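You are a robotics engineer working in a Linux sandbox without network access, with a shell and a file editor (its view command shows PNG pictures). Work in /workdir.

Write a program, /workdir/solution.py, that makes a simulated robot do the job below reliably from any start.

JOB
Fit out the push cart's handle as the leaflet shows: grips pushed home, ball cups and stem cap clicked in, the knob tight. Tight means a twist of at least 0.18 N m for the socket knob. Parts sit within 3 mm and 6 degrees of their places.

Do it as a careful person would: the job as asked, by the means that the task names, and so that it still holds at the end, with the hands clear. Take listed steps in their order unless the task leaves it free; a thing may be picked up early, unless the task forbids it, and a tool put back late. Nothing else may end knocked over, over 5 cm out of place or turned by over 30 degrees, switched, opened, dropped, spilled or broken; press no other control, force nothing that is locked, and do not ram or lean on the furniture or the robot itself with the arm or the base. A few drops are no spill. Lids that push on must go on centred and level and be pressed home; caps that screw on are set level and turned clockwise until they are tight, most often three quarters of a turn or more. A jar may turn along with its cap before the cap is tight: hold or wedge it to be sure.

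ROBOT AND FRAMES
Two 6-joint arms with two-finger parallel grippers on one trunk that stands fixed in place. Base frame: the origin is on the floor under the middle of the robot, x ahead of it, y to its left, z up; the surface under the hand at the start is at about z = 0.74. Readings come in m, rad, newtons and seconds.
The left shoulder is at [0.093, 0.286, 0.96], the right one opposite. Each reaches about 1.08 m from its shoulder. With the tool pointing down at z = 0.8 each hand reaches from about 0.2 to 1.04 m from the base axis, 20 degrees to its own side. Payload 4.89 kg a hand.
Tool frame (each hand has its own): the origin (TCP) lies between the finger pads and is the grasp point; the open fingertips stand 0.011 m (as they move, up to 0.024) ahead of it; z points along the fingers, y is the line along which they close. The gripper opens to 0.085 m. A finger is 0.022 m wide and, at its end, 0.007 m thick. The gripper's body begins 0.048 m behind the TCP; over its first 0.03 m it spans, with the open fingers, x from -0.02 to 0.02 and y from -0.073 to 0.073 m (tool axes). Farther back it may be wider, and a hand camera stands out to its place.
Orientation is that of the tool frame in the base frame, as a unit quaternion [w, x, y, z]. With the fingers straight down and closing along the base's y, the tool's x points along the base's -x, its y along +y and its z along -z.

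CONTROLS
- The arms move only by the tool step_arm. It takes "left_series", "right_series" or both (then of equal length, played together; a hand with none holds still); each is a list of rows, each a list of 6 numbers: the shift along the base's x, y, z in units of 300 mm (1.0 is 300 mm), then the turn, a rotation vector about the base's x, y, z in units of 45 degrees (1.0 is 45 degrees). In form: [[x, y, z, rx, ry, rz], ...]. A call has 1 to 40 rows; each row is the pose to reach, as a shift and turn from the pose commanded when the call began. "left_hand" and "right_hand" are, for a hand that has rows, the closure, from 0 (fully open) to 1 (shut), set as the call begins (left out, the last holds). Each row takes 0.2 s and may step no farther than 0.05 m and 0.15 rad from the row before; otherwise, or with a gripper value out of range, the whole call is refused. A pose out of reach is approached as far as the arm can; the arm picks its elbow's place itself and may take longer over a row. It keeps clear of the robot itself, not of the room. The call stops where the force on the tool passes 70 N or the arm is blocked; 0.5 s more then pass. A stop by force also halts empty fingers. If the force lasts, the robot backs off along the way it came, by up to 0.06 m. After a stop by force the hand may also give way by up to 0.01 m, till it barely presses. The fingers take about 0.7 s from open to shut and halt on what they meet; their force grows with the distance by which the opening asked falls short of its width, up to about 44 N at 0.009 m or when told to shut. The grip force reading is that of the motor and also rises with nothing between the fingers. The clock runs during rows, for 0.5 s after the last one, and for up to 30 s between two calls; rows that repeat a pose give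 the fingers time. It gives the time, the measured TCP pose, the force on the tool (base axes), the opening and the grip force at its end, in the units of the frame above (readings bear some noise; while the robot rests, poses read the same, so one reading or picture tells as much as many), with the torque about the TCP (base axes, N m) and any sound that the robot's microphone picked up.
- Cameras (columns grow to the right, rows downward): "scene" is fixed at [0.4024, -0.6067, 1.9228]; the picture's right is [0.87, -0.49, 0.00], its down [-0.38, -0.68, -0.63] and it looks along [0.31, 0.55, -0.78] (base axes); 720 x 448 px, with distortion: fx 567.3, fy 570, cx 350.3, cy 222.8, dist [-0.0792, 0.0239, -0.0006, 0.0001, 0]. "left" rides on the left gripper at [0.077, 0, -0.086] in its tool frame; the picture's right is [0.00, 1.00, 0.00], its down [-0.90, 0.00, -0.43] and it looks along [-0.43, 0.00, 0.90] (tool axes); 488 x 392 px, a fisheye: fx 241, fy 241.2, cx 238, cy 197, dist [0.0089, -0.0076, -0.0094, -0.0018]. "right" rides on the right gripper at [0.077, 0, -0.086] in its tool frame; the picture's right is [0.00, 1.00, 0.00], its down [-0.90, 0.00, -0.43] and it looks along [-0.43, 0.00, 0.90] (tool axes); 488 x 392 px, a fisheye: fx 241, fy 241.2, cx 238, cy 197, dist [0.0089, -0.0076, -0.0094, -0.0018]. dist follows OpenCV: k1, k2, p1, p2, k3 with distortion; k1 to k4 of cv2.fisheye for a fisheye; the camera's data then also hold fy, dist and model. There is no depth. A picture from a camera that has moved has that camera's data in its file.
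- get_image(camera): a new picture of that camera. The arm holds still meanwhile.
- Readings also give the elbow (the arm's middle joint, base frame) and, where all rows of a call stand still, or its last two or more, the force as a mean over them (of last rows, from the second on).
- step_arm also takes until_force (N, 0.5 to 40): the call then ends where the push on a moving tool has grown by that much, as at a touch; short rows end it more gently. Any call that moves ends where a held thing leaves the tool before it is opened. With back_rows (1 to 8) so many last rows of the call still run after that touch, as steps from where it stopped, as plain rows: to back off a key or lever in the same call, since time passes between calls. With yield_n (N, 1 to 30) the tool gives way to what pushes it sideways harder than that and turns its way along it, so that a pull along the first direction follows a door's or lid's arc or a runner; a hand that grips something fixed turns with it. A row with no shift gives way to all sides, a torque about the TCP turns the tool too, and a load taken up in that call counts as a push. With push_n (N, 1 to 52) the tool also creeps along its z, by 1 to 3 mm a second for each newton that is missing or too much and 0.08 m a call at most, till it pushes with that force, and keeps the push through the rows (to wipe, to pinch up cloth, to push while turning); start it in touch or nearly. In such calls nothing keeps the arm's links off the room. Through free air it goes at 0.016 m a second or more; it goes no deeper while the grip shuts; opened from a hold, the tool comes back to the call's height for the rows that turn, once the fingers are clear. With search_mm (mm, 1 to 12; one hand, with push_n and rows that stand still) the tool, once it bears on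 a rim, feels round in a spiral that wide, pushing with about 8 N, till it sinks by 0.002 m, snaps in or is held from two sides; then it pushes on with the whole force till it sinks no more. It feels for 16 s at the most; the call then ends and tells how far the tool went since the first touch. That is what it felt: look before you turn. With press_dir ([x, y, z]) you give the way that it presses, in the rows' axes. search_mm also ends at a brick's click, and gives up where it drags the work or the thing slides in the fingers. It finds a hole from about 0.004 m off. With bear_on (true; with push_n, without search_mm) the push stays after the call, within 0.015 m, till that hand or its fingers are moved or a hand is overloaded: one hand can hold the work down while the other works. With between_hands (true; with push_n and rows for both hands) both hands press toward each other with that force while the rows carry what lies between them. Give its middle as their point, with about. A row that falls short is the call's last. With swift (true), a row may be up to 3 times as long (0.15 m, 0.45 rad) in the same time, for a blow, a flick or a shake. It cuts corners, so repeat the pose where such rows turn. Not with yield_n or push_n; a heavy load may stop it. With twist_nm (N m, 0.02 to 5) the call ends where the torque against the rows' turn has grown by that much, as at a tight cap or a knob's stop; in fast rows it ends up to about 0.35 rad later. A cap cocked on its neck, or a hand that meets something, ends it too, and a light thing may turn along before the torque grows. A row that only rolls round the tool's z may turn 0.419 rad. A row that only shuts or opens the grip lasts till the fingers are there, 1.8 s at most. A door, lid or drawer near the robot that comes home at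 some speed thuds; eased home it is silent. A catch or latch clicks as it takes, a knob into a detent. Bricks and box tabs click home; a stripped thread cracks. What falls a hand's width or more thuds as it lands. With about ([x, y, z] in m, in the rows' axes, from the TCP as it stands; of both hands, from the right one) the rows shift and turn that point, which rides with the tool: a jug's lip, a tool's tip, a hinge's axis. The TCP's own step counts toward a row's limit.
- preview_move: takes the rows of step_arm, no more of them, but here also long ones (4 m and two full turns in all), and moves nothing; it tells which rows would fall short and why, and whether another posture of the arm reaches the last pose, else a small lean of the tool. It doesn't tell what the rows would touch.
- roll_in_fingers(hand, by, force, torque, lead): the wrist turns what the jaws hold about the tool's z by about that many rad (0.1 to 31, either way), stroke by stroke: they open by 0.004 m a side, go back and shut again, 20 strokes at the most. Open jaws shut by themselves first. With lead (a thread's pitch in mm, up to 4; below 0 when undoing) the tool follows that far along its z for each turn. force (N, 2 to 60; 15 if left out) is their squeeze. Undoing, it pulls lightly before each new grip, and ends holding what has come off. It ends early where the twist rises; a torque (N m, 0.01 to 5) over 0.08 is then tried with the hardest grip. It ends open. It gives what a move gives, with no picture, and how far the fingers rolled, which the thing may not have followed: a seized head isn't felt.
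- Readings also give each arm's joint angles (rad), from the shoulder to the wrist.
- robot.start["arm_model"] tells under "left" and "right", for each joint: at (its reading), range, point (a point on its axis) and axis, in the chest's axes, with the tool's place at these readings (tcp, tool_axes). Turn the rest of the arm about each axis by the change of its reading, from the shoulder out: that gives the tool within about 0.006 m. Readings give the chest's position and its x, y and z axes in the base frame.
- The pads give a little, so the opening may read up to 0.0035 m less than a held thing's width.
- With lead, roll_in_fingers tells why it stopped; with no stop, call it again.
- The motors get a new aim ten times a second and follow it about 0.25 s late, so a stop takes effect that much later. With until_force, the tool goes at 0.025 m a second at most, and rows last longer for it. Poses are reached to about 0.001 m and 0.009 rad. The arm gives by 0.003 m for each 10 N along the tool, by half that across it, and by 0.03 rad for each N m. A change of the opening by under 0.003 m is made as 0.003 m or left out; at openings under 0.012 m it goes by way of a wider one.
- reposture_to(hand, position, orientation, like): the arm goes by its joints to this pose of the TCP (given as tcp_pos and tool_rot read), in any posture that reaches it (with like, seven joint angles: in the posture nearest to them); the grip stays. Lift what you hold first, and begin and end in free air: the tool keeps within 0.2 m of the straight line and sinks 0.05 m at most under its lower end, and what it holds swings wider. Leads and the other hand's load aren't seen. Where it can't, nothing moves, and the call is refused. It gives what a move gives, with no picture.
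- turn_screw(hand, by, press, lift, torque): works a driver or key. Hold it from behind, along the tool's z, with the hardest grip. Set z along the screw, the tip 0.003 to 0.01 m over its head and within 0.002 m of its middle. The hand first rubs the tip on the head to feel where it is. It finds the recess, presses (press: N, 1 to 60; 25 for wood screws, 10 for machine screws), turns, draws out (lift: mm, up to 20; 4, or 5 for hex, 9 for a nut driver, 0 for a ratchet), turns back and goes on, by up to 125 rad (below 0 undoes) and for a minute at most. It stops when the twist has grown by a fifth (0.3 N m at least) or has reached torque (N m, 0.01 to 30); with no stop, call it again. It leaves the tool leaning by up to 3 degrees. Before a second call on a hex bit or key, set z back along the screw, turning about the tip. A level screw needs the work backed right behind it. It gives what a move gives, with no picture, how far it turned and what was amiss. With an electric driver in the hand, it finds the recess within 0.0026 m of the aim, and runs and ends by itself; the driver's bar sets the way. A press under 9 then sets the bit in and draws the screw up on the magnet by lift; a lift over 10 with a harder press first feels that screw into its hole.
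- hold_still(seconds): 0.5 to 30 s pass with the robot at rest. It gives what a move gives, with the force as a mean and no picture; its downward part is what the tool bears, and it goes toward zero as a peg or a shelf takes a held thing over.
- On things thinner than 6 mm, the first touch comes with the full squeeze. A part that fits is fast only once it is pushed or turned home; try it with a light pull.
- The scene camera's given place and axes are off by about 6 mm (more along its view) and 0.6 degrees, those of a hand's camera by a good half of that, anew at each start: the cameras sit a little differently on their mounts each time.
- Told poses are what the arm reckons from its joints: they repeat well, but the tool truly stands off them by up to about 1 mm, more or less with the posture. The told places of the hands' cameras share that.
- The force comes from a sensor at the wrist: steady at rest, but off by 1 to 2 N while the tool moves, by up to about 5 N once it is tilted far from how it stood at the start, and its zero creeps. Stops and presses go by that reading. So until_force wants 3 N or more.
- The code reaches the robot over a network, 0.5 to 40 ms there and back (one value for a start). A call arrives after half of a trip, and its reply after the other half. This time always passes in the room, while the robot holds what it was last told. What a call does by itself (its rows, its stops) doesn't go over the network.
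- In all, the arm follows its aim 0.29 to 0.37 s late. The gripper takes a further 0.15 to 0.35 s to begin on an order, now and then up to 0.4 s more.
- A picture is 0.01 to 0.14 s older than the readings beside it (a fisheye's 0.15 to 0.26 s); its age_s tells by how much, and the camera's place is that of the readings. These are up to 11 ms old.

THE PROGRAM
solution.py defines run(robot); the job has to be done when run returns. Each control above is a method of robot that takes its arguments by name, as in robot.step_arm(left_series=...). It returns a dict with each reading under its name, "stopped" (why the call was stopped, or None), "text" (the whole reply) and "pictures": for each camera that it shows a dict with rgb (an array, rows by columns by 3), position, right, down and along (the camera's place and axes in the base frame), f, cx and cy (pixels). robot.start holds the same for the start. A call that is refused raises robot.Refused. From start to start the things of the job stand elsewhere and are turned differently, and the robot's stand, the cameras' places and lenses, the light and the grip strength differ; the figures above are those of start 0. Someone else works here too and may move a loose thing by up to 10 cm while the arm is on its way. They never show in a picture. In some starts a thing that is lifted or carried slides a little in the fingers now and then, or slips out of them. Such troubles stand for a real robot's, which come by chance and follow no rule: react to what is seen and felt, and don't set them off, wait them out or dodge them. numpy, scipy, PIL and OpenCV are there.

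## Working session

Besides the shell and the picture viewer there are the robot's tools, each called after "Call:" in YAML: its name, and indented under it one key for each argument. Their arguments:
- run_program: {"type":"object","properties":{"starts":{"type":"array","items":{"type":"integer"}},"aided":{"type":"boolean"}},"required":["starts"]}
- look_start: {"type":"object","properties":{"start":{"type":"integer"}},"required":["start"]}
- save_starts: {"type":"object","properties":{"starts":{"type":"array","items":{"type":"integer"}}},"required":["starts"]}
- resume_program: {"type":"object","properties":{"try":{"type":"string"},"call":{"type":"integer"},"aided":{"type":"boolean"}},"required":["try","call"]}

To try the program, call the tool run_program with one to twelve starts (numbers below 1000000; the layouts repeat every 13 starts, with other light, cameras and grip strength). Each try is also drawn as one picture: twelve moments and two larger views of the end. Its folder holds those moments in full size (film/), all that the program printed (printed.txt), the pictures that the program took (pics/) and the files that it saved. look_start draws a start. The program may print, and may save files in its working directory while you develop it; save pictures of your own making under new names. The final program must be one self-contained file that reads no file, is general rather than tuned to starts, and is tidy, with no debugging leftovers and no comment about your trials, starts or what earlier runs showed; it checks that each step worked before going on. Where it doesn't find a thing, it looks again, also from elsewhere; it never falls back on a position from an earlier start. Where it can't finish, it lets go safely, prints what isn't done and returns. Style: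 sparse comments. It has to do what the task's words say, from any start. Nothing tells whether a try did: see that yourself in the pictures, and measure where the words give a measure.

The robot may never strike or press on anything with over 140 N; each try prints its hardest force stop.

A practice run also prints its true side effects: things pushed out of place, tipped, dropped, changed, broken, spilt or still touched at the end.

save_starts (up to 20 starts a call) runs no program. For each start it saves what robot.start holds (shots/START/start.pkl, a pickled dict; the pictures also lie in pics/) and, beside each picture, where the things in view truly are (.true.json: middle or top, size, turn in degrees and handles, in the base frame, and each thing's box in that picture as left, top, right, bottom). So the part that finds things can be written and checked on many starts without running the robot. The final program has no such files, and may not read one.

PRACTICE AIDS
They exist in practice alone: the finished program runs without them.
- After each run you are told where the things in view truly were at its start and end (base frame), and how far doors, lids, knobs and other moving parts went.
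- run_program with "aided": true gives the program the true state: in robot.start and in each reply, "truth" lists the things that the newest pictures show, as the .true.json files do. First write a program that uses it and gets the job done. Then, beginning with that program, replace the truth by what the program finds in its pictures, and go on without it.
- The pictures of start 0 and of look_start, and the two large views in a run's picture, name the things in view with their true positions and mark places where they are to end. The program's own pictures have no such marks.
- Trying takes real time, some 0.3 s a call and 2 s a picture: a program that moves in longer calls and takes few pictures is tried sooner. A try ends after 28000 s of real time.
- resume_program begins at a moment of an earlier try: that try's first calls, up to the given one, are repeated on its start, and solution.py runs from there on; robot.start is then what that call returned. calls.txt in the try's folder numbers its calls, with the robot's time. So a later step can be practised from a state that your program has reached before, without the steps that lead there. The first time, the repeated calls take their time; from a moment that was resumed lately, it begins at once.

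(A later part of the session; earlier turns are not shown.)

Call:
run_program:
  starts: [0,1,2,3,4,5]
  aided: true

```text
start 0: the program ran to its end; ended at 1366 s after 654 calls; force stops 0; side effects: none; picture: runs/019_start0/film.png
truly, at the start (base frame, m): foam grip middle [0.72, 0.267, 0.756], turned -89.0 degrees; foam grip middle [0.665, 0.103, 0.756], turned -57.0 degrees; golf ball middle [0.942, 0.435, 0.77], turned -86.0 degrees; golf ball middle [0.946, 0.377, 0.77], turned -86.0 degrees; golf ball middle [0.95, 0.319, 0.77], turned -86.0 degrees; golf tee middle [0.938, -0.14, 0.772], turned -65.0 degrees; golf tee middle [0.954, -0.172, 0.772], turned -65.0 degrees; golf tee middle [0.969, -0.205, 0.772], turned -65.0 degrees; score pencil middle [0.982, -0.237, 0.789], turned -65.0 degrees; club brush middle [0.919, -0.102, 0.793], turned -65.0 degrees; console lid middle [0.772, 0.462, 0.752], turned -93.0 degrees; drink holder middle [0.67, 0.393, 0.768], turned -78.0 degrees; umbrella socket middle [0.838, -0.156, 0.758], turned -116.0 degrees; umbrella tube middle [0.746, -0.277, 0.795], turned -98.0 degrees; stem cap middle [0.658, 0.238, 0.747], turned -56.0 degrees; ball cup middle [0.908, 0.513, 0.751], turned -106.0 degrees
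truly, at the end (base frame, m): foam grip middle [0.753, 0.196, 0.791], turned -90.0 degrees; foam grip middle [0.753, -0.016, 0.791], turned 90.0 degrees; golf ball middle [0.809, 0.09, 0.817], turned -161.0 degrees; golf ball middle [1.023, 0.046, 0.761], turned -78.0 degrees; golf ball middle [0.809, 0.03, 0.817], turned -134.0 degrees; golf tee middle [0.869, 0.077, 0.795], turned -111.0 degrees; golf tee middle [0.868, 0.049, 0.795], turned 5.0 degrees; golf tee middle [0.869, 0.021, 0.795], turned 24.0 degrees; score pencil middle [0.869, -0.006, 0.812], turned -50.0 degrees; club brush middle [0.804, -0.006, 0.816], turned 10.0 degrees; console lid middle [0.866, 0.145, 0.795], turned 90.0 degrees; drink holder middle [0.855, 0.251, 0.77], turned -90.0 degrees; umbrella socket middle [0.855, -0.07, 0.808], turned -90.0 degrees; umbrella tube middle [0.855, -0.094, 0.857], turned -83.0 degrees; stem cap middle [0.755, 0.09, 0.817], turned -126.0 degrees; ball cup middle [0.809, 0.03, 0.791], turned -136.0 degrees
The handle is fitted out.

start 1: the program ran to its end; ended at 1092 s after 550 calls; force stops 0; side effects: none; picture: runs/019_start1/film.png
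truly, at the start (base frame, m): foam grip middle [0.685, 0.16, 0.756], turned -99.0 degrees; foam grip middle [0.664, -0.038, 0.756], turned -60.0 degrees; golf ball middle [0.92, 0.521, 0.77], turned -89.0 degrees; golf ball middle [0.921, 0.463, 0.77], turned -89.0 degrees; golf ball middle [0.922, 0.405, 0.77], turned -89.0 degrees; golf tee middle [0.984, -0.223, 0.772], turned -114.0 degrees; golf tee middle [0.969, -0.256, 0.772], turned -114.0 degrees; golf tee middle [0.954, -0.289, 0.772], turned -114.0 degrees; score pencil middle [0.939, -0.321, 0.789], turned -114.0 degrees; club brush middle [1.0, -0.184, 0.793], turned -114.0 degrees; console lid middle [0.772, 0.395, 0.752], turned -89.0 degrees; drink holder middle [0.657, 0.427, 0.768], turned -89.0 degrees; umbrella socket middle [0.86, -0.166, 0.758], turned -111.0 degrees; umbrella tube middle [0.774, -0.138, 0.795], turned -87.0 degrees; stem cap middle [0.657, 0.261, 0.747], turned -83.0 degrees; ball cup middle [0.77, 0.492, 0.751], turned -54.0 degrees
truly, at the end (base frame, m): foam grip middle [0.753, 0.196, 0.791], turned 90.0 degrees; foam grip middle [0.753, -0.016, 0.791], turned -90.0 degrees; golf ball middle [0.809, 0.09, 0.817], turned -149.0 degrees; golf ball middle [0.809, 0.03, 0.817], turned -179.0 degrees; golf ball middle [0.809, 0.15, 0.817], turned -151.0 degrees; golf tee middle [0.869, 0.079, 0.795], turned -115.0 degrees; golf tee middle [0.869, 0.049, 0.795], turned -70.0 degrees; golf tee middle [0.869, 0.021, 0.795], turned 20.0 degrees; score pencil middle [0.869, -0.007, 0.812], turned -99.0 degrees; club brush middle [0.805, -0.006, 0.816], turned -54.0 degrees; console lid middle [0.866, 0.144, 0.795], turned 90.0 degrees; drink holder middle [0.855, 0.251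, 0.77], turned -90.0 degrees; umbrella socket middle [0.855, -0.071, 0.808], turned -89.0 degrees; umbrella tube middle [0.855, -0.094, 0.857], turned -87.0 degrees; stem cap middle [0.755, 0.09, 0.817], turned 12.0 degrees; ball cup middle [0.809, 0.03, 0.791], turned -134.0 degrees
The handle is fitted out.

start 2: the program ran to its end; ended at 1057 s after 525 calls; force stops 0; side effects: none; picture: runs/019_start2/film.png
truly, at the start (base frame, m): foam grip middle [0.659, 0.149, 0.756], turned -90.0 degrees; foam grip middle [0.701, -0.045, 0.756], turned -68.0 degrees; golf ball middle [1.005, 0.506, 0.77], turned -124.0 degrees; golf ball middle [0.972, 0.459, 0.77], turned -124.0 degrees; golf ball middle [0.939, 0.411, 0.77], turned -124.0 degrees; golf tee middle [0.913, -0.153, 0.772], turned -87.0 degrees; golf tee middle [0.915, -0.189, 0.772], turned -87.0 degrees; golf tee middle [0.916, -0.225, 0.772], turned -87.0 degrees; score pencil middle [0.917, -0.261, 0.789], turned -87.0 degrees; club brush middle [0.909, -0.111, 0.793], turned -87.0 degrees; console lid middle [0.709, 0.476, 0.752], turned -74.0 degrees; drink holder middle [0.756, 0.323, 0.768], turned -65.0 degrees; umbrella socket middle [0.824, -0.211, 0.758], turned -75.0 degrees; umbrella tube middle [0.734, -0.228, 0.795], turned -70.0 degrees; stem cap middle [0.718, 0.22, 0.747], turned -65.0 degrees; ball cup middle [0.803, 0.51, 0.751], turned -120.0 degrees
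truly, at the end (base frame, m): foam grip middle [0.753, 0.196, 0.791], turned 90.0 degrees; foam grip middle [0.753, -0.016, 0.791], turned 90.0 degrees; golf ball middle [0.809, 0.09, 0.817], turned -154.0 degrees; golf ball middle [0.809, 0.03, 0.817], turned 174.0 degrees; golf ball middle [0.809, 0.15, 0.817], turned 127.0 degrees; golf tee middle [0.869, 0.077, 0.795], turned -83.0 degrees; golf tee middle [0.869, 0.051, 0.795], turned 17.0 degrees; golf tee middle [0.869, 0.023, 0.795], turned 33.0 degrees; score pencil middle [0.869, -0.006, 0.812], turned -71.0 degrees; club brush middle [0.805, -0.006, 0.816], turned -12.0 degrees; console lid middle [0.867, 0.145, 0.795], turned 90.0 degrees; drink holder middle [0.855, 0.251, 0.77], turned -90.0 degrees; umbrella socket middle [0.855, -0.07, 0.808], turned -90.0 degrees; umbrella tube middle [0.855, -0.094, 0.857], turned -55.0 degrees; stem cap middle [0.755, 0.09, 0.817], turned -27.0 degrees; ball cup middle [0.809, 0.03, 0.791], turned -150.0 degrees
The handle is fitted out.

start 3: the program ran to its end; ended at 1302 s after 616 calls; force stops 0; side effects: none; picture: runs/019_start3/film.png
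truly, at the start (base frame, m): foam grip middle [0.669, 0.115, 0.756], turned -87.0 degrees; foam grip middle [0.646, -0.015, 0.756], turned -102.0 degrees; golf ball middle [0.99, 0.457, 0.77], turned -63.0 degrees; golf ball middle [1.016, 0.405, 0.77], turned -63.0 degrees; golf ball middle [1.043, 0.354, 0.77], turned -63.0 degrees; golf tee middle [0.919, -0.135, 0.772], turned -96.0 degrees; golf tee middle [0.916, -0.17, 0.772], turned -96.0 degrees; golf tee middle [0.912, -0.206, 0.772], turned -96.0 degrees; score pencil middle [0.907, -0.241, 0.789], turned -96.0 degrees; club brush middle [0.922, -0.092, 0.793], turned -96.0 degrees; console lid middle [0.778, 0.43, 0.752], turned -89.0 degrees; drink holder middle [0.671, 0.421, 0.768], turned -105.0 degrees; umbrella socket middle [0.75, -0.198, 0.758], turned -109.0 degrees; umbrella tube middle [0.637, -0.245, 0.795], turned -93.0 degrees; stem cap middle [0.667, 0.202, 0.747], turned -99.0 degrees; ball cup middle [0.854, 0.522, 0.751], turned -105.0 degrees
truly, at the end (base frame, m): foam grip middle [0.753, 0.196, 0.791], turned 90.0 degrees; foam grip middle [0.753, -0.016, 0.791], turned -90.0 degrees; golf ball middle [0.809, 0.09, 0.817], turned -48.0 degrees; golf ball middle [0.809, 0.03, 0.817], turned -78.0 degrees; golf ball middle [0.809, 0.15, 0.817], turned -110.0 degrees; golf tee middle [0.869, 0.078, 0.795], turned -112.0 degrees; golf tee middle [0.869, 0.049, 0.795], turned -66.0 degrees; golf tee middle [0.869, 0.023, 0.795], turned 23.0 degrees; score pencil middle [0.869, -0.007, 0.812], turned -81.0 degrees; club brush middle [0.805, -0.007, 0.816], turned -31.0 degrees; console lid middle [0.866, 0.145, 0.795], turned 90.0 degrees; drink holder middle [0.855, 0.251,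 0.77], turned -90.0 degrees; umbrella socket middle [0.855, -0.07, 0.808], turned -90.0 degrees; umbrella tube middle [0.854, -0.094, 0.857], turned 169.0 degrees; stem cap middle [0.755, 0.09, 0.817], turned -93.0 degrees; ball cup middle [0.809, 0.03, 0.791], turned -150.0 degrees
The handle is fitted out.

start 4: the program ran to its end; ended at 2235 s after 1052 calls; force stops 0; side effects: none; picture: runs/019_start4/film.png
truly, at the start (base frame, m): foam grip middle [0.69, 0.152, 0.756], turned -102.0 degrees; foam grip middle [0.678, 0.016, 0.756], turned -70.0 degrees; golf ball middle [0.964, 0.406, 0.77], turned -93.0 degrees; golf ball middle [0.961, 0.348, 0.77], turned -93.0 degrees; golf ball middle [0.957, 0.29, 0.77], turned -93.0 degrees; golf tee middle [0.93, -0.172, 0.772], turned -104.0 degrees; golf tee middle [0.921, -0.207, 0.772], turned -104.0 degrees; golf tee middle [0.913, -0.242, 0.772], turned -104.0 degrees; score pencil middle [0.903, -0.276, 0.789], turned -104.0 degrees; club brush middle [0.938, -0.13, 0.793], turned -104.0 degrees; console lid middle [0.775, 0.419, 0.752], turned -92.0 degrees; drink holder middle [0.68, 0.426, 0.768], turned -92.0 degrees; umbrella socket middle [0.805, -0.16, 0.758], turned -80.0 degrees; umbrella tube middle [0.75, -0.261, 0.795], turned -61.0 degrees; stem cap middle [0.735, 0.309, 0.747], turned -73.0 degrees; ball cup middle [0.759, 0.532, 0.751], turned -92.0 degrees
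truly, at the end (base frame, m): foam grip middle [0.753, 0.196, 0.791], turned 90.0 degrees; foam grip middle [0.931, 0.069, 0.756], turned -87.0 degrees; golf ball middle [0.809, 0.09, 0.817], turned -154.0 degrees; golf ball middle [0.809, 0.03, 0.817], turned 176.0 degrees; golf ball middle [0.866, 0.152, 0.789], turned 156.0 degrees; golf tee middle [0.87, 0.021, 0.795], turned 166.0 degrees; golf tee middle [0.87, 0.078, 0.795], turned -174.0 degrees; golf tee middle [0.869, 0.05, 0.795], turned -91.0 degrees; score pencil middle [0.869, -0.006, 0.812], turned 9.0 degrees; club brush middle [0.805, -0.007, 0.816], turned -30.0 degrees; console lid middle [0.859, 0.39, 0.752], turned -90.0 degrees; drink holder middle [0.855, 0.251, 0.771], turned -90.0 degrees; umbrella socket middle [0.855, -0.07, 0.808], turned -90.0 degrees; umbrella tube middle [0.855, -0.094, 0.857], turned -45.0 degrees; stem cap middle [0.755, 0.09, 0.817], turned -103.0 degrees; ball cup middle [0.809, 0.03, 0.791], turned -121.0 degrees
The handle is fitted out.

start 5: the program ran to its end; ended at 1400 s after 650 calls; force stops 0; side effects: none; picture: runs/019_start5/film.png
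truly, at the start (base frame, m): foam grip middle [0.79, 0.268, 0.756], turned -81.0 degrees; foam grip middle [0.663, 0.036, 0.756], turned -119.0 degrees; golf ball middle [0.915, 0.417, 0.77], turned -90.0 degrees; golf ball middle [0.915, 0.359, 0.77], turned -90.0 degrees; golf ball middle [0.915, 0.301, 0.77], turned -90.0 degrees; golf tee middle [0.988, -0.104, 0.772], turned -118.0 degrees; golf tee middle [0.971, -0.136, 0.772], turned -118.0 degrees; golf tee middle [0.954, -0.167, 0.772], turned -118.0 degrees; score pencil middle [0.936, -0.198, 0.789], turned -118.0 degrees; club brush middle [1.007, -0.066, 0.793], turned -118.0 degrees; console lid middle [0.773, 0.442, 0.752], turned -99.0 degrees; drink holder middle [0.677, 0.441, 0.768], turned -104.0 degrees; umbrella socket middle [0.848, -0.191, 0.758], turned -73.0 degrees; umbrella tube middle [0.7, -0.279, 0.795], turned -84.0 degrees; stem cap middle [0.705, 0.303, 0.747], turned -123.0 degrees; ball cup middle [0.87, 0.492, 0.751], turned -61.0 degrees
truly, at the end (base frame, m): foam grip middle [0.753, 0.196, 0.791], turned -90.0 degrees; foam grip middle [0.753, -0.017, 0.791], turned -90.0 degrees; golf ball middle [0.809, 0.09, 0.817], turned -150.0 degrees; golf ball middle [0.809, 0.03, 0.817], turned 65.0 degrees; golf ball middle [0.809, 0.15, 0.817], turned -135.0 degrees; golf tee middle [0.869, 0.077, 0.795], turned -124.0 degrees; golf tee middle [0.869, 0.05, 0.795], turned -76.0 degrees; golf tee middle [0.869, 0.021, 0.795], turned -85.0 degrees; score pencil middle [0.869, -0.006, 0.812], turned -101.0 degrees; club brush middle [0.805, -0.006, 0.816], turned -114.0 degrees; console lid middle [0.866, 0.144, 0.795], turned 90.0 degrees; drink holder middle [0.855, 0.251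, 0.771], turned -90.0 degrees; umbrella socket middle [0.855, -0.071, 0.808], turned -90.0 degrees; umbrella tube middle [0.855, -0.093, 0.857], turned -65.0 degrees; stem cap middle [0.755, 0.09, 0.817], turned -139.0 degrees; ball cup middle [0.809, 0.03, 0.791], turned -91.0 degrees
The handle is fitted out.
```

```bash
cd /workdir; cat /tmp/bash_jobs.1000/7764245cf3d4/stdout | tail -30; cat /tmp/bash_jobs.1000/7764245cf3d4/stderr | tail; wc -l p*.py hooks.py x1.py
```

```text
018_34:tee [ 0.9041 -0.0632  0.767 ] 180 seat False aside None drag ('right', array([ 0.9045, -0.0807,  0.8146]), 15, array([ 5., 19.,  0.])) 1716 1
    then False
   192 p1_geometry.py
   139 p2_models.py
   289 p3_vision.py
   302 p4_finding.py
   176 p5_hands.py
   403 p6_plan.py
   547 p7_job.py
   113 hooks.py
    34 x1.py
  2195 total
```

```bash
cd /workdir; cat p6_*.py
```

```text
# ---------------------------------------------------------------- planning

ROOMY, TIGHT = 7 * MM, 1.5 * MM


@dataclass(eq=False)
class Part:
    kind: Kind
    pose: np.ndarray
    lost: bool = False       # its pose is only where it was last known
    strayed: bool = False    # it has had to be found again
    seated: bool = False
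    failures: list = field(default_factory=list)    # tool poses in which it could not be taken or seated

    @property
    def fallen(self):
        return tilt_of(self.pose) > 30

    @property
    def middle(self):
        return carry(self.pose, self.kind.shape.middle)


@dataclass
class Plan:
    hand: Hand
    grasp: np.ndarray        # the tool in the part's frame
    spin: np.ndarray         # relabels the part's pose by one of its symmetries
    goal: np.ndarray
    opening: float
    room: float
    cost: float


def clearance(points, poses, things, limit=0.015):
    """The least gap between the points, carried by each of the poses, and the things."""
    least = limit
    for pose in poses:
        world = carry(pose, points)
        low, high = world.min(0) - limit, world.max(0) + limit
        for shape, place in things:
            middle = carry(place, shape.middle)
            if norm(middle - np.clip(middle, low, high)) < shape.radius:
                least = min(least, shape.distances(place, world, limit).min())
    return least


def wrist_room(hand, poses, things):
    joints = np.vstack([hand.posture(pose).joints for pose in poses])
    return min(clearance(joints, [np.eye(4)], things, 0.1), joints[:, 2].min() - BENCH) - 0.068


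def hand_room(hand, poses, opening, things):
    """How far the arm keeps off the things; the fingertips may come closer to the bench."""
    points = hand_points(round(opening / MM))
    floor = min((points @ pose[2, :3]).min() + pose[2, 3] for pose in poses) - BENCH
    room = min(6 * floor - 3 * MM, wrist_room(hand, poses[:1], things))
    for pose in poses:
        room = room if room < 0 else min(room, clearance(points, [pose], things))
    return room


def hidden(shape, pose, tool, things):
    """The share of a shape that the things hide from the camera of a hand."""
    points, eye = carry(pose, shape.core[::4]), (tool @ MOUNT)[:3, 3]
    return np.any([other.pierced(place, eye, points) for other, place in things], 0).mean()


def raised(pose, *heights):
    return [shifted(pose, height * MM * UP) for height in heights]


def spins(period):
    return [frame(yaw=angle * DEG) for angle in range(0, 360, period or 15)]


def standing_grasps(kind, seating):
    """The tool's poses in a part's frame, each with a cost. Shallow ones will do to move it aside."""
    ahead = finger_joints(kind.width * MM)[1]
    pitches = (0,) if seating and kind is KNOBS else kind.pitches
    alongs = kind.along + (6, -6) * (not seating and kind in (CAPS, CUPS, KNOBS))
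    for pitch, across, around, along, shallow in itertools.product(pitches, kind.across, kind.around, alongs,
                                                                   (0,) if seating else (0, 3.5, 6.5)):
        axes = pointing(across * DEG, pitch * DEG)
        beyond = (kind.hold[2] - kind.tip - shallow - 11 * abs(np.sin(pitch * DEG))) / np.cos(pitch * DEG)
        point = np.add(kind.hold, [along, 0, 0]) + (beyond - ahead) * axes[:, 2]
        cost = abs(pitch) / 30 + 0.1 * kind.around.index(around) + 0.3 * alongs.index(along) + 0.15 * shallow
        yield frame(yaw=around * DEG) @ frame(point * MM, axes), cost + 0.6 * abs(np.cos(across * DEG)) * (kind is SOCKETS)


def resting_tilt(kind, grasp):
    """The least tilt, in degrees, at which a part can be put down out of a grasp."""
    slant = 180 - tilt_of(grasp)
    low, high = 36 if kind is HOLDERS else 61, 150 if kind in PEGS else 136
    return 0 if slant < low else 90 if slant < high else 180


def pinches(part):
    """Grasps anywhere along a lying peg, which will do to fetch it into the open."""
    kind, pose = part.kind, part.pose
    ahead, length = finger_joints(0.012)[1], kind.shape.points[:, 2].max()
    floor = carry(pose, kind.shape.points)[:, 2].min() + 1.2 * MM
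    edge = np.c_[np.linspace(-11, 11, 12), np.zeros(12), np.full(12, ahead)] * MM
    for z, yaw, pitch, roll in itertools.product(np.arange(-0.006, length + 0.007, 0.008), (0, 180),
                                                 (0, 8, -8, 15, -15, 25, -25, 35, -35), (0, 10, -10)):
        axes = pointing(np.arctan2(pose[1, 2], pose[0, 2]) + yaw * DEG, pitch * DEG) @ turn([roll * DEG, 0, 0])
        tool = frame(carry(pose, z * UP) - ahead * MM * axes[:, 2], axes)
        tool = shifted(tool, (floor + abs(axes[2, 1]) * (kind.width + 20) / 2 * MM - carry(tool, edge)[:, 2].min()) * UP)
        along = carry(inv(pose) @ tool, edge)[carry(tool, edge)[:, 2] < carry(tool, edge)[:, 2].min() + 2 * MM, 2]
        if ((along > 2 * MM) & (along < length - (0.014 if kind is PENCILS else 0))).sum() > 1:
            yield inv(pose) @ tool, (pitch / 35) ** 2 + abs(roll) / 5 + 30 * abs(along.mean() - 0.7 * length)


def fallen_grasps(part, seating):
    """Grasps of a part on its side or its head. Slanting ones turn it up, a quarter turn at a time."""
    kind, pose = part.kind, part.pose
    ahead = finger_joints(kind.width * MM)[1] * MM
    tips = np.array([[11 * MM, 0, ahead], [-11 * MM, 0, ahead]])
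    floor = carry(pose, kind.shape.points)[:, 2].min() + 2 * MM
    bearing = np.arctan2(pose[1, 2], pose[0, 2])
    lowers = (0,) if seating else (0, -8, 8) if kind in SQUAT else (0, 20, 35)
    if kind in PEGS and not seating and tilt_of(pose) < 150:
        yield from pinches(part)
        return
    if kind in (CAPS, CUPS, KNOBS) and abs(tilt_of(pose) - 90) < 20:
        for yaw in (90, 270):
            yield inv(pose) @ frame(part.middle + (ahead - 3 * MM) * UP, pointing(bearing + yaw * DEG)), 6
    for yaw, pitch, lower in itertools.product(range(0, 360, 30 if tilt_of(pose) > 150 else 180),
                                               np.arange(-60, 61, 7.5), lowers):
        axes = pointing(bearing + yaw * DEG, pitch * DEG)
        lower += 12 * (kind is TEES)
        hold = carry(pose, np.array([kind.hold[0], 0, kind.hold[2] - lower]) * MM) + kind.hold[1] * MM * axes[:, 1]
        tool = frame(hold + (6 * MM - ahead) * axes[:, 2], axes)
        rest = resting_tilt(kind, inv(pose) @ tool)
        if rest == 0:
            tool = shifted(tool, max((kind.tip - lower) * MM - carry(inv(pose) @ tool, tips)[:, 2].min(), 0) * pose[:3, 2])
        grasp = inv(pose) @ shifted(tool, max(floor - carry(tool, tips)[:, 2].min(), 0) * UP)
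        if kind is not LIDS and (rest == 0 or not seating):
            yield grasp, (pitch / 50) ** 2 + ((180 - tilt_of(grasp) - rest) / 50) ** 2 + rest / 20 + abs(lower) / (8 if kind in SQUAT else 60)


def symmetries(part, seating):
    """Ways to relabel a part's pose before it is taken, each with a cost."""
    if part.fallen:
        return [(np.eye(4), 0)]
    rolls = (0, 12, -12, 20, -20) if part.kind is GRIPS and not seating else (0,)
    period = 12 if part.kind is KNOBS and not seating else part.kind.period
    return [(spin @ frame(axes=turn([roll * DEG, 0, 0])), abs(roll) / 40 + 0.5 * (period == 12 and k % 6 > 0))
            for k, spin in enumerate(spins(period)) for roll in rolls]


def placings(kind, goal, grasp, seating):
    """Poses that will do for a goal, each with a cost. A part that has to be laid down had best lie crosswise."""
    if seating:
        return [(goal @ spin, 0) for spin in spins(360 if kind.keyed else 0)]
    rest = resting_tilt(kind, grasp) * DEG
    side = unit(np.cross(UP, grasp[:3, 2]) + [1e-6, 0, 0])
    turned = [(spin[:3, :3] @ goal[:3, :3] @ turn(rest * side), spin) for spin in spins(0)]
    return [(frame([*(goal[:3, 3] - axes @ kind.shape.middle)[:2], BENCH - (kind.shape.points @ axes[2]).min()], axes),
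             abs(axes[0, 2]) + 0.5 * kind.keyed * (not rest) * abs(wrap(yaw_of(spin), (kind.period or 1) * DEG)))
            for axes, spin in turned]


def way_out(kind, seat):
    return -seat[:3, 0] if kind is GRIPS else UP


def lane(kind, seat):
    """A part's poses on its way into its seat."""
    return [shifted(seat, way_out(kind, seat) * out * MM) for out in np.arange(0, kind.entry + 22, 14)]


def kinship(tool, other):
    """1 where two poses of a hand bring the fingers to the same places, falling toward 0 as they differ."""
    across, along = np.clip((tool[:3, 1:3] * other[:3, 1:3]).sum(0), -1, 1)
    angle = np.arccos(abs(across)) + np.arccos(along)
    return np.exp(-(norm(tool[:3, 3] - other[:3, 3]) / 0.015) ** 2 - (angle / 0.6) ** 2)


def best_of(hand, options, room_of, failures, least=TIGHT):
    """Of triples of a cost, a label and tool poses, the one that the hand reaches most easily and with room."""
    ranked = []
    for cost, label, poses in options:
        failed = sum(kinship(poses[0], failure) for failure in failures)
        if failed < 1.7 and all(map(hand.reaches, poses[:1] + raised(poses[-1], 0, 70))):
            posture = hand.posture(poses[-1])
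            cost += 3 * failed + 0.25 * abs(posture.roll) + 10 * max(posture.stretch - 0.76, 0)
            ranked.append((cost, label, poses))
    best = (np.inf, None, -np.inf)
    for cost, label, poses in sorted(ranked, key=lambda entry: entry[0]):
        if cost < best[0]:
            room = room_of(label, poses)
            cost += 300 * max(ROOMY - room, 0)
            if room > least and cost < best[0]:
                best = (cost, label, room)
    return best


def plan_moves(hands, part, places, things, seating):
    """The best way to take a part to each place that it can be taken to; a place is a goal for each hand."""
    kind, width = part.kind, part.kind.width * MM
    holder = [hand for hand in hands if hand.part is part]
    grasps = [(inv(holder[0].held), 0)] if holder else sorted(
        fallen_grasps(part, seating) if part.fallen else standing_grasps(kind, seating), key=lambda entry: entry[1])
    upstanding, itself = [(shape, pose) for shape, pose in things if shape.colour], [(kind.shape, part.pose)]

    @lru_cache(maxsize=None)
    def best_take(hand, index):
        def room_of(label, poses):
            opening, path = label[1], raised(poses[0], 0, 12, 25, 45)
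            if part.fallen and kind is not HOLDERS and clearance(hand_points(round(opening / MM)), path, itself) < 0:
                return -1
            room = hand_room(hand, path, opening, things) - (opening < width + 0.01) * MM
            unseen = room > 2 * TIGHT and hidden(kind.shape, part.pose, *raised(poses[0], 35), upstanding) > 0.3
            return 2 * TIGHT if unseen else room

        grasp, options = grasps[index][0], []
        span = np.ptp(kind.shape.points[:, 2]) if abs(grasp[2, 1]) > 0.9 else width
        for spin, cost in symmetries(part, seating):
            options += [(cost, (spin, span + spare * MM), [part.pose @ spin @ grasp]) for spare in (16, 8)]
            options += [(cost + 0.5, (spin, span + 5 * MM), options[-1][2])] * (not seating)
        return (0, (np.eye(4), width), ROOMY) if holder else best_of(hand, options, room_of, part.failures, TIGHT * seating)

    def best_put(hand, grasp, goal):
        def room_of(pose, poses):
            room = hand_room(hand, poses + raised(poses[-1], 20, 45) + raised(poses[0], 20), width + 6 * MM, things)
            return room if seating else min(room, clearance(kind.shape.skin(4 * MM), [pose], things) - 4 * MM)

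        return best_of(hand, [(cost, pose, [step @ grasp for step in (lane(kind, pose) if seating else [pose])])
                              for pose, cost in placings(kind, goal, grasp, seating)], room_of, part.failures)

    for goals in places:
        best = None
        for (index, (grasp, cost)), hand in itertools.product(enumerate(grasps), holder or hands):
            if best and best.cost <= cost:
                break
            take_cost, take, room = best_take(hand, index)
            if take and (best is None or cost + take_cost < best.cost):
                put_cost, goal, _ = best_put(hand, grasp, goals[hand])
                if goal is not None and (best is None or cost + take_cost + put_cost < best.cost):
                    best = Plan(hand, grasp, take[0], goal, take[1], room, cost + take_cost + put_cost)
        if best:
            yield best


def touches(part):
    """Poses in which the shut fingertips bear on a ridge of a part, each with a cost."""
    shape, ahead = part.kind.shape, finger_joints(0)[1]
    skin, spots = (carry(part.pose, shape.skin(spacing * MM)) for spacing in (1.5, 4))
    ridge = [spot for spot in spots if skin[norm((skin - spot)[:, :2], axis=1) < 5 * MM, 2].max() < spot[2] + 1.6 * MM]
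    stances = ((0, 0), (0, 8), (0, -8), (15, -11), (30, -11), (45, -11))
    for spot, yaw, (pitch, edge) in itertools.product(ridge[::len(ridge) // 40 + 1], range(0, 360, 30), stances):
        axes = pointing(yaw * DEG, pitch * DEG)
        cost = pitch / 45 + 0.2 * bool(edge) + norm((spot - skin.mean(0))[:2]) / shape.radius
        yield frame(spot - axes @ [edge, 0, ahead] * MM, axes), cost


def plan_drag(hands, part, things, edge):
    """A hand, its pose and a level shift with which it draws a part out into the open; or None."""
    skin, options = part.kind.shape.skin(4 * MM), []
    needed = min(clearance(skin, [part.pose], things) - 1.5 * MM, MM)

    def hemmed(shift):
        place = part.middle + shift
        reach = min(norm((place - hand.base)[:2]) for hand in hands)
        room = clearance(skin, raised(shifted(part.pose, shift), 0, 25, 50), things, 0.06)
        return -60 * room + 25 * max(reach - 0.86, 0) + 60 * max(edge + 0.1 - place[0], 0) + 3 * norm(shift)

    for way in map(heading, np.arange(0, 360, 15) * DEG):
        rolls = part.fallen * (part.kind is not SOCKETS) * norm(np.cross(way, part.pose[:3, 2]))
        for far in range(5, 81, 5):
            if clearance(skin, [shifted(part.pose, way * far * MM)], things) < needed:
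                break
            options += [(hemmed(way * far * MM) + 0.5 * rolls, way * far * MM)] * (far % 20 == 0)
    free = ((hand, tool) for tool, _ in sorted(touches(part), key=lambda entry: entry[1]) for hand in hands
            if all(map(hand.reaches, raised(tool, 0, 60))) and hand_room(hand, raised(tool, 0, 12, 25, 40), 0, things) > TIGHT
            and sum(kinship(tool, failure) for failure in part.failures) < 0.7)
    stances = list(itertools.islice(free, 24))
    for (_, shift), (hand, tool) in itertools.product(sorted(options, key=lambda entry: entry[0])[:20], stances):
        track = [shifted(tool, share * shift) for share in np.linspace(0.1, 1, 10)] + raised(shifted(tool, shift), 20, 40)
        if all(map(hand.reaches, track)) and hand_room(hand, track, 0, things) > TIGHT:
            return hand, tool, shift
    return None


def crowding(part, plan, others, gap):
    """The other parts that come within gap of the hand or the part as it is taken and seated."""
    kind, route = part.kind, lane(part.kind, plan.goal)
    sweeps = [(hand_points(round(plan.opening / MM)), raised(part.pose @ plan.spin @ plan.grasp, 0, 12, 25, 45)),
              (hand_points(round(kind.width + 6)), [pose @ plan.grasp for pose in route]),
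              (kind.shape.skin(4 * MM), route)]
    return [other for other in others
            if any(clearance(points, poses, [(other.kind.shape, other.pose)]) < gap for points, poses in sweeps)]


def way_clear(hand, part, things):
    """The level shift that draws a held part out from under whatever overhangs it."""
    skin = part.kind.shape.skin(4 * MM)
    needed = min(clearance(skin, [part.pose], things) - 0.5 * MM, TIGHT)

    def overhead(shift):
        return clearance(skin, raised(shifted(part.pose, shift), 6, 14, 22, 32, 45), things)

    if overhead(np.zeros(3)) > needed:
        return np.zeros(3)
    for far, angle in itertools.product(range(10, 91, 10), range(0, 360, 20)):
        path = [heading(angle * DEG) * gone * MM + 2 * MM * UP for gone in range(5, far + 1, 5)]
        if overhead(path[-1]) > 4 * MM and clearance(skin, [shifted(part.pose, gone) for gone in path], things) > needed \
                and hand_room(hand, [shifted(hand.tool, gone) for gone in path], hand.width, things) > TIGHT:
            return path[-1]
    return np.zeros(3)


class Relief:
    """A plan of how high the things stand, each widened by a margin."""

    CELL, LOW, SIZE = 4 * MM, np.array([0.2, -0.9]), (320, 500)

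    def __init__(self, things):
        top = np.full(self.SIZE, BENCH)
        for shape, pose in things:
            points = carry(pose, shape.skin(self.CELL))
            np.maximum.at(top, self.cells(points), points[:, 2])
        self.top = maximum_filter(top, 7)
        self.foot = minimum_filter(self.top, 17)

    def cells(self, points):
        index = np.clip((points[..., :2] - self.LOW) / self.CELL, 0, np.array(self.SIZE) - 1).astype(int)
        return index[..., 0], index[..., 1]

    def lift(self, cloud):
        """For each set of points, how far it has to go up to pass over everything."""
        return (self.top[self.cells(cloud)] - cloud[..., 2]).max(-1) + 0.011


def swept(hand, poses, opening):
    """For each pose, points on the hand, on the wrist's housings and on what it holds."""
    points = hand_points(round(opening / MM))[::2]
    if hand.part:
        points = np.vstack([points, carry(hand.held, hand.part.kind.shape.skin(4 * MM))])
    housing = sphere(0.068, 40)
    return np.array([np.vstack([carry(pose, points), *(hand.posture(pose).joints[:, None] + housing)]) for pose in poses])


def high_route(hand, goal, opening, things):
    """The corners of a way up, across and down to the goal."""
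    poses = [hand.tool] + hand.line(hand.tool, goal, 0.02)
    needed = Relief(things).lift(swept(hand, poses, opening)) + [pose[2, 3] for pose in poses]
    height = np.clip(needed.max() + 0.004, 0.8, 1.04)
    return [shifted(pose, max(height - pose[2, 3], 0) * UP) for pose in (hand.tool, goal)] + [goal]


def low_route(hand, goal, things, edge):
    """Poses along a curve on which the held part stays close over what is below it, and away from the bench's edge."""
    poses, relief = [hand.tool] + hand.line(hand.tool, goal, 0.013), Relief(things)
    cloud, places = swept(hand, poses, hand.width), np.array([pose[:3, 3] for pose in poses])
    load = np.array([carry(pose @ hand.held, hand.part.kind.shape.middle) for pose in poses])
    share, span = np.linspace(0, 1, len(poses))[:, None], norm(places[-1, :2] - places[0, :2])
    best, route = np.inf, None
    for x, y in itertools.product(sorted(np.arange(-4, 5) / 10 * span, key=abs), repeat=2):
        sway = 4 * share * (1 - share) * [x, y, 0]
        needed = maximum_filter(places[:, 2] + relief.lift(cloud + sway[:, None]), 3)
        needed[[0, -1]] = np.maximum(needed[[0, -1]], places[[0, -1], 2])
        heights = np.minimum(np.maximum.accumulate(needed), np.maximum.accumulate(needed[::-1])[::-1])
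        sway[:, 2] = np.minimum(heights, 1.04) - places[:, 2]
        track = load + sway
        fall = cloud[..., 2].min(1) + sway[:, 2] - relief.foot[relief.cells(track)]
        risk = (fall + 0.01) * (1 + 3 * ramp(track[:, 0] - edge, 0.2, 0.06))
        cost = risk @ norm(np.gradient(track, axis=0), axis=1)
        bent = list(map(shifted, poses, sway))
        if route is None or cost < best and track[:, 1].max() < 0.56 and all(map(hand.reaches, bent)):
            best, route = cost, bent
    corners = [hand.tool, *route, goal]
    return [pose for a, b in zip(corners, corners[1:]) if norm(between(a, b)) > 1e-4 for pose in hand.line(a, b, 0.022)]


def viewpoints(hands, place, things, space, height):
    """Up to three hands and poses, outside a space, from which a place is seen well and from different sides."""
    options = []
    for hand, yaw, (out, pitch) in itertools.product(hands, range(0, 360, 30), ((-0.04, 0), (0.025, 0), (0.1, 20))):
        poses = (frame(place - out * heading(yaw * DEG) + high * UP, pointing(yaw * DEG, pitch * DEG))
                 for high in height + np.arange(0, 0.13, 0.018))
        pose = next((pose for pose in poses if all(map(hand.reaches, raised(pose, 0, 30)))
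                     and hand_room(hand, raised(pose, 0, 30), OPEN, things + [space]) > 0.01), None)
        if pose is not None:
            ray = (pose @ MOUNT)[:3, 3] - place
            cost = 3 * norm(ray) + hidden(SPECK, frame(place), pose, things) + 0.4 * hands.index(hand)
            options.append((cost, hand, pose, unit(ray)))
    chosen = []
    for _ in options[:3]:
        chosen.append(min(options, key=lambda option: option[0] - 1.5 * min(
            [0.7] + [norm(option[3] - other[3]) for other in chosen])))
    return sorted(((hand, pose) for _, hand, pose, _ in chosen), key=lambda pair: (pair[0].side, pair[0].posture(pair[1]).roll))


def stroke_start(hand, seat, grasp, things):
    """The knob's pose from which a clockwise stroke of one lobe leaves the fingers the most room."""
    poses = [seat @ frame(yaw=-angle * DEG) for angle in range(0, 360, 6)]
    rooms = [hand_room(hand, [tool], (KNOBS.width + 8) * MM, things) - 0.001 * abs(hand.posture(tool).roll)
             if hand.reaches(tool) else -1 for tool in (pose @ grasp for pose in poses)]
    return poses[np.argmax([np.roll(rooms, -k)[:13].min() for k in range(len(poses))])]
```

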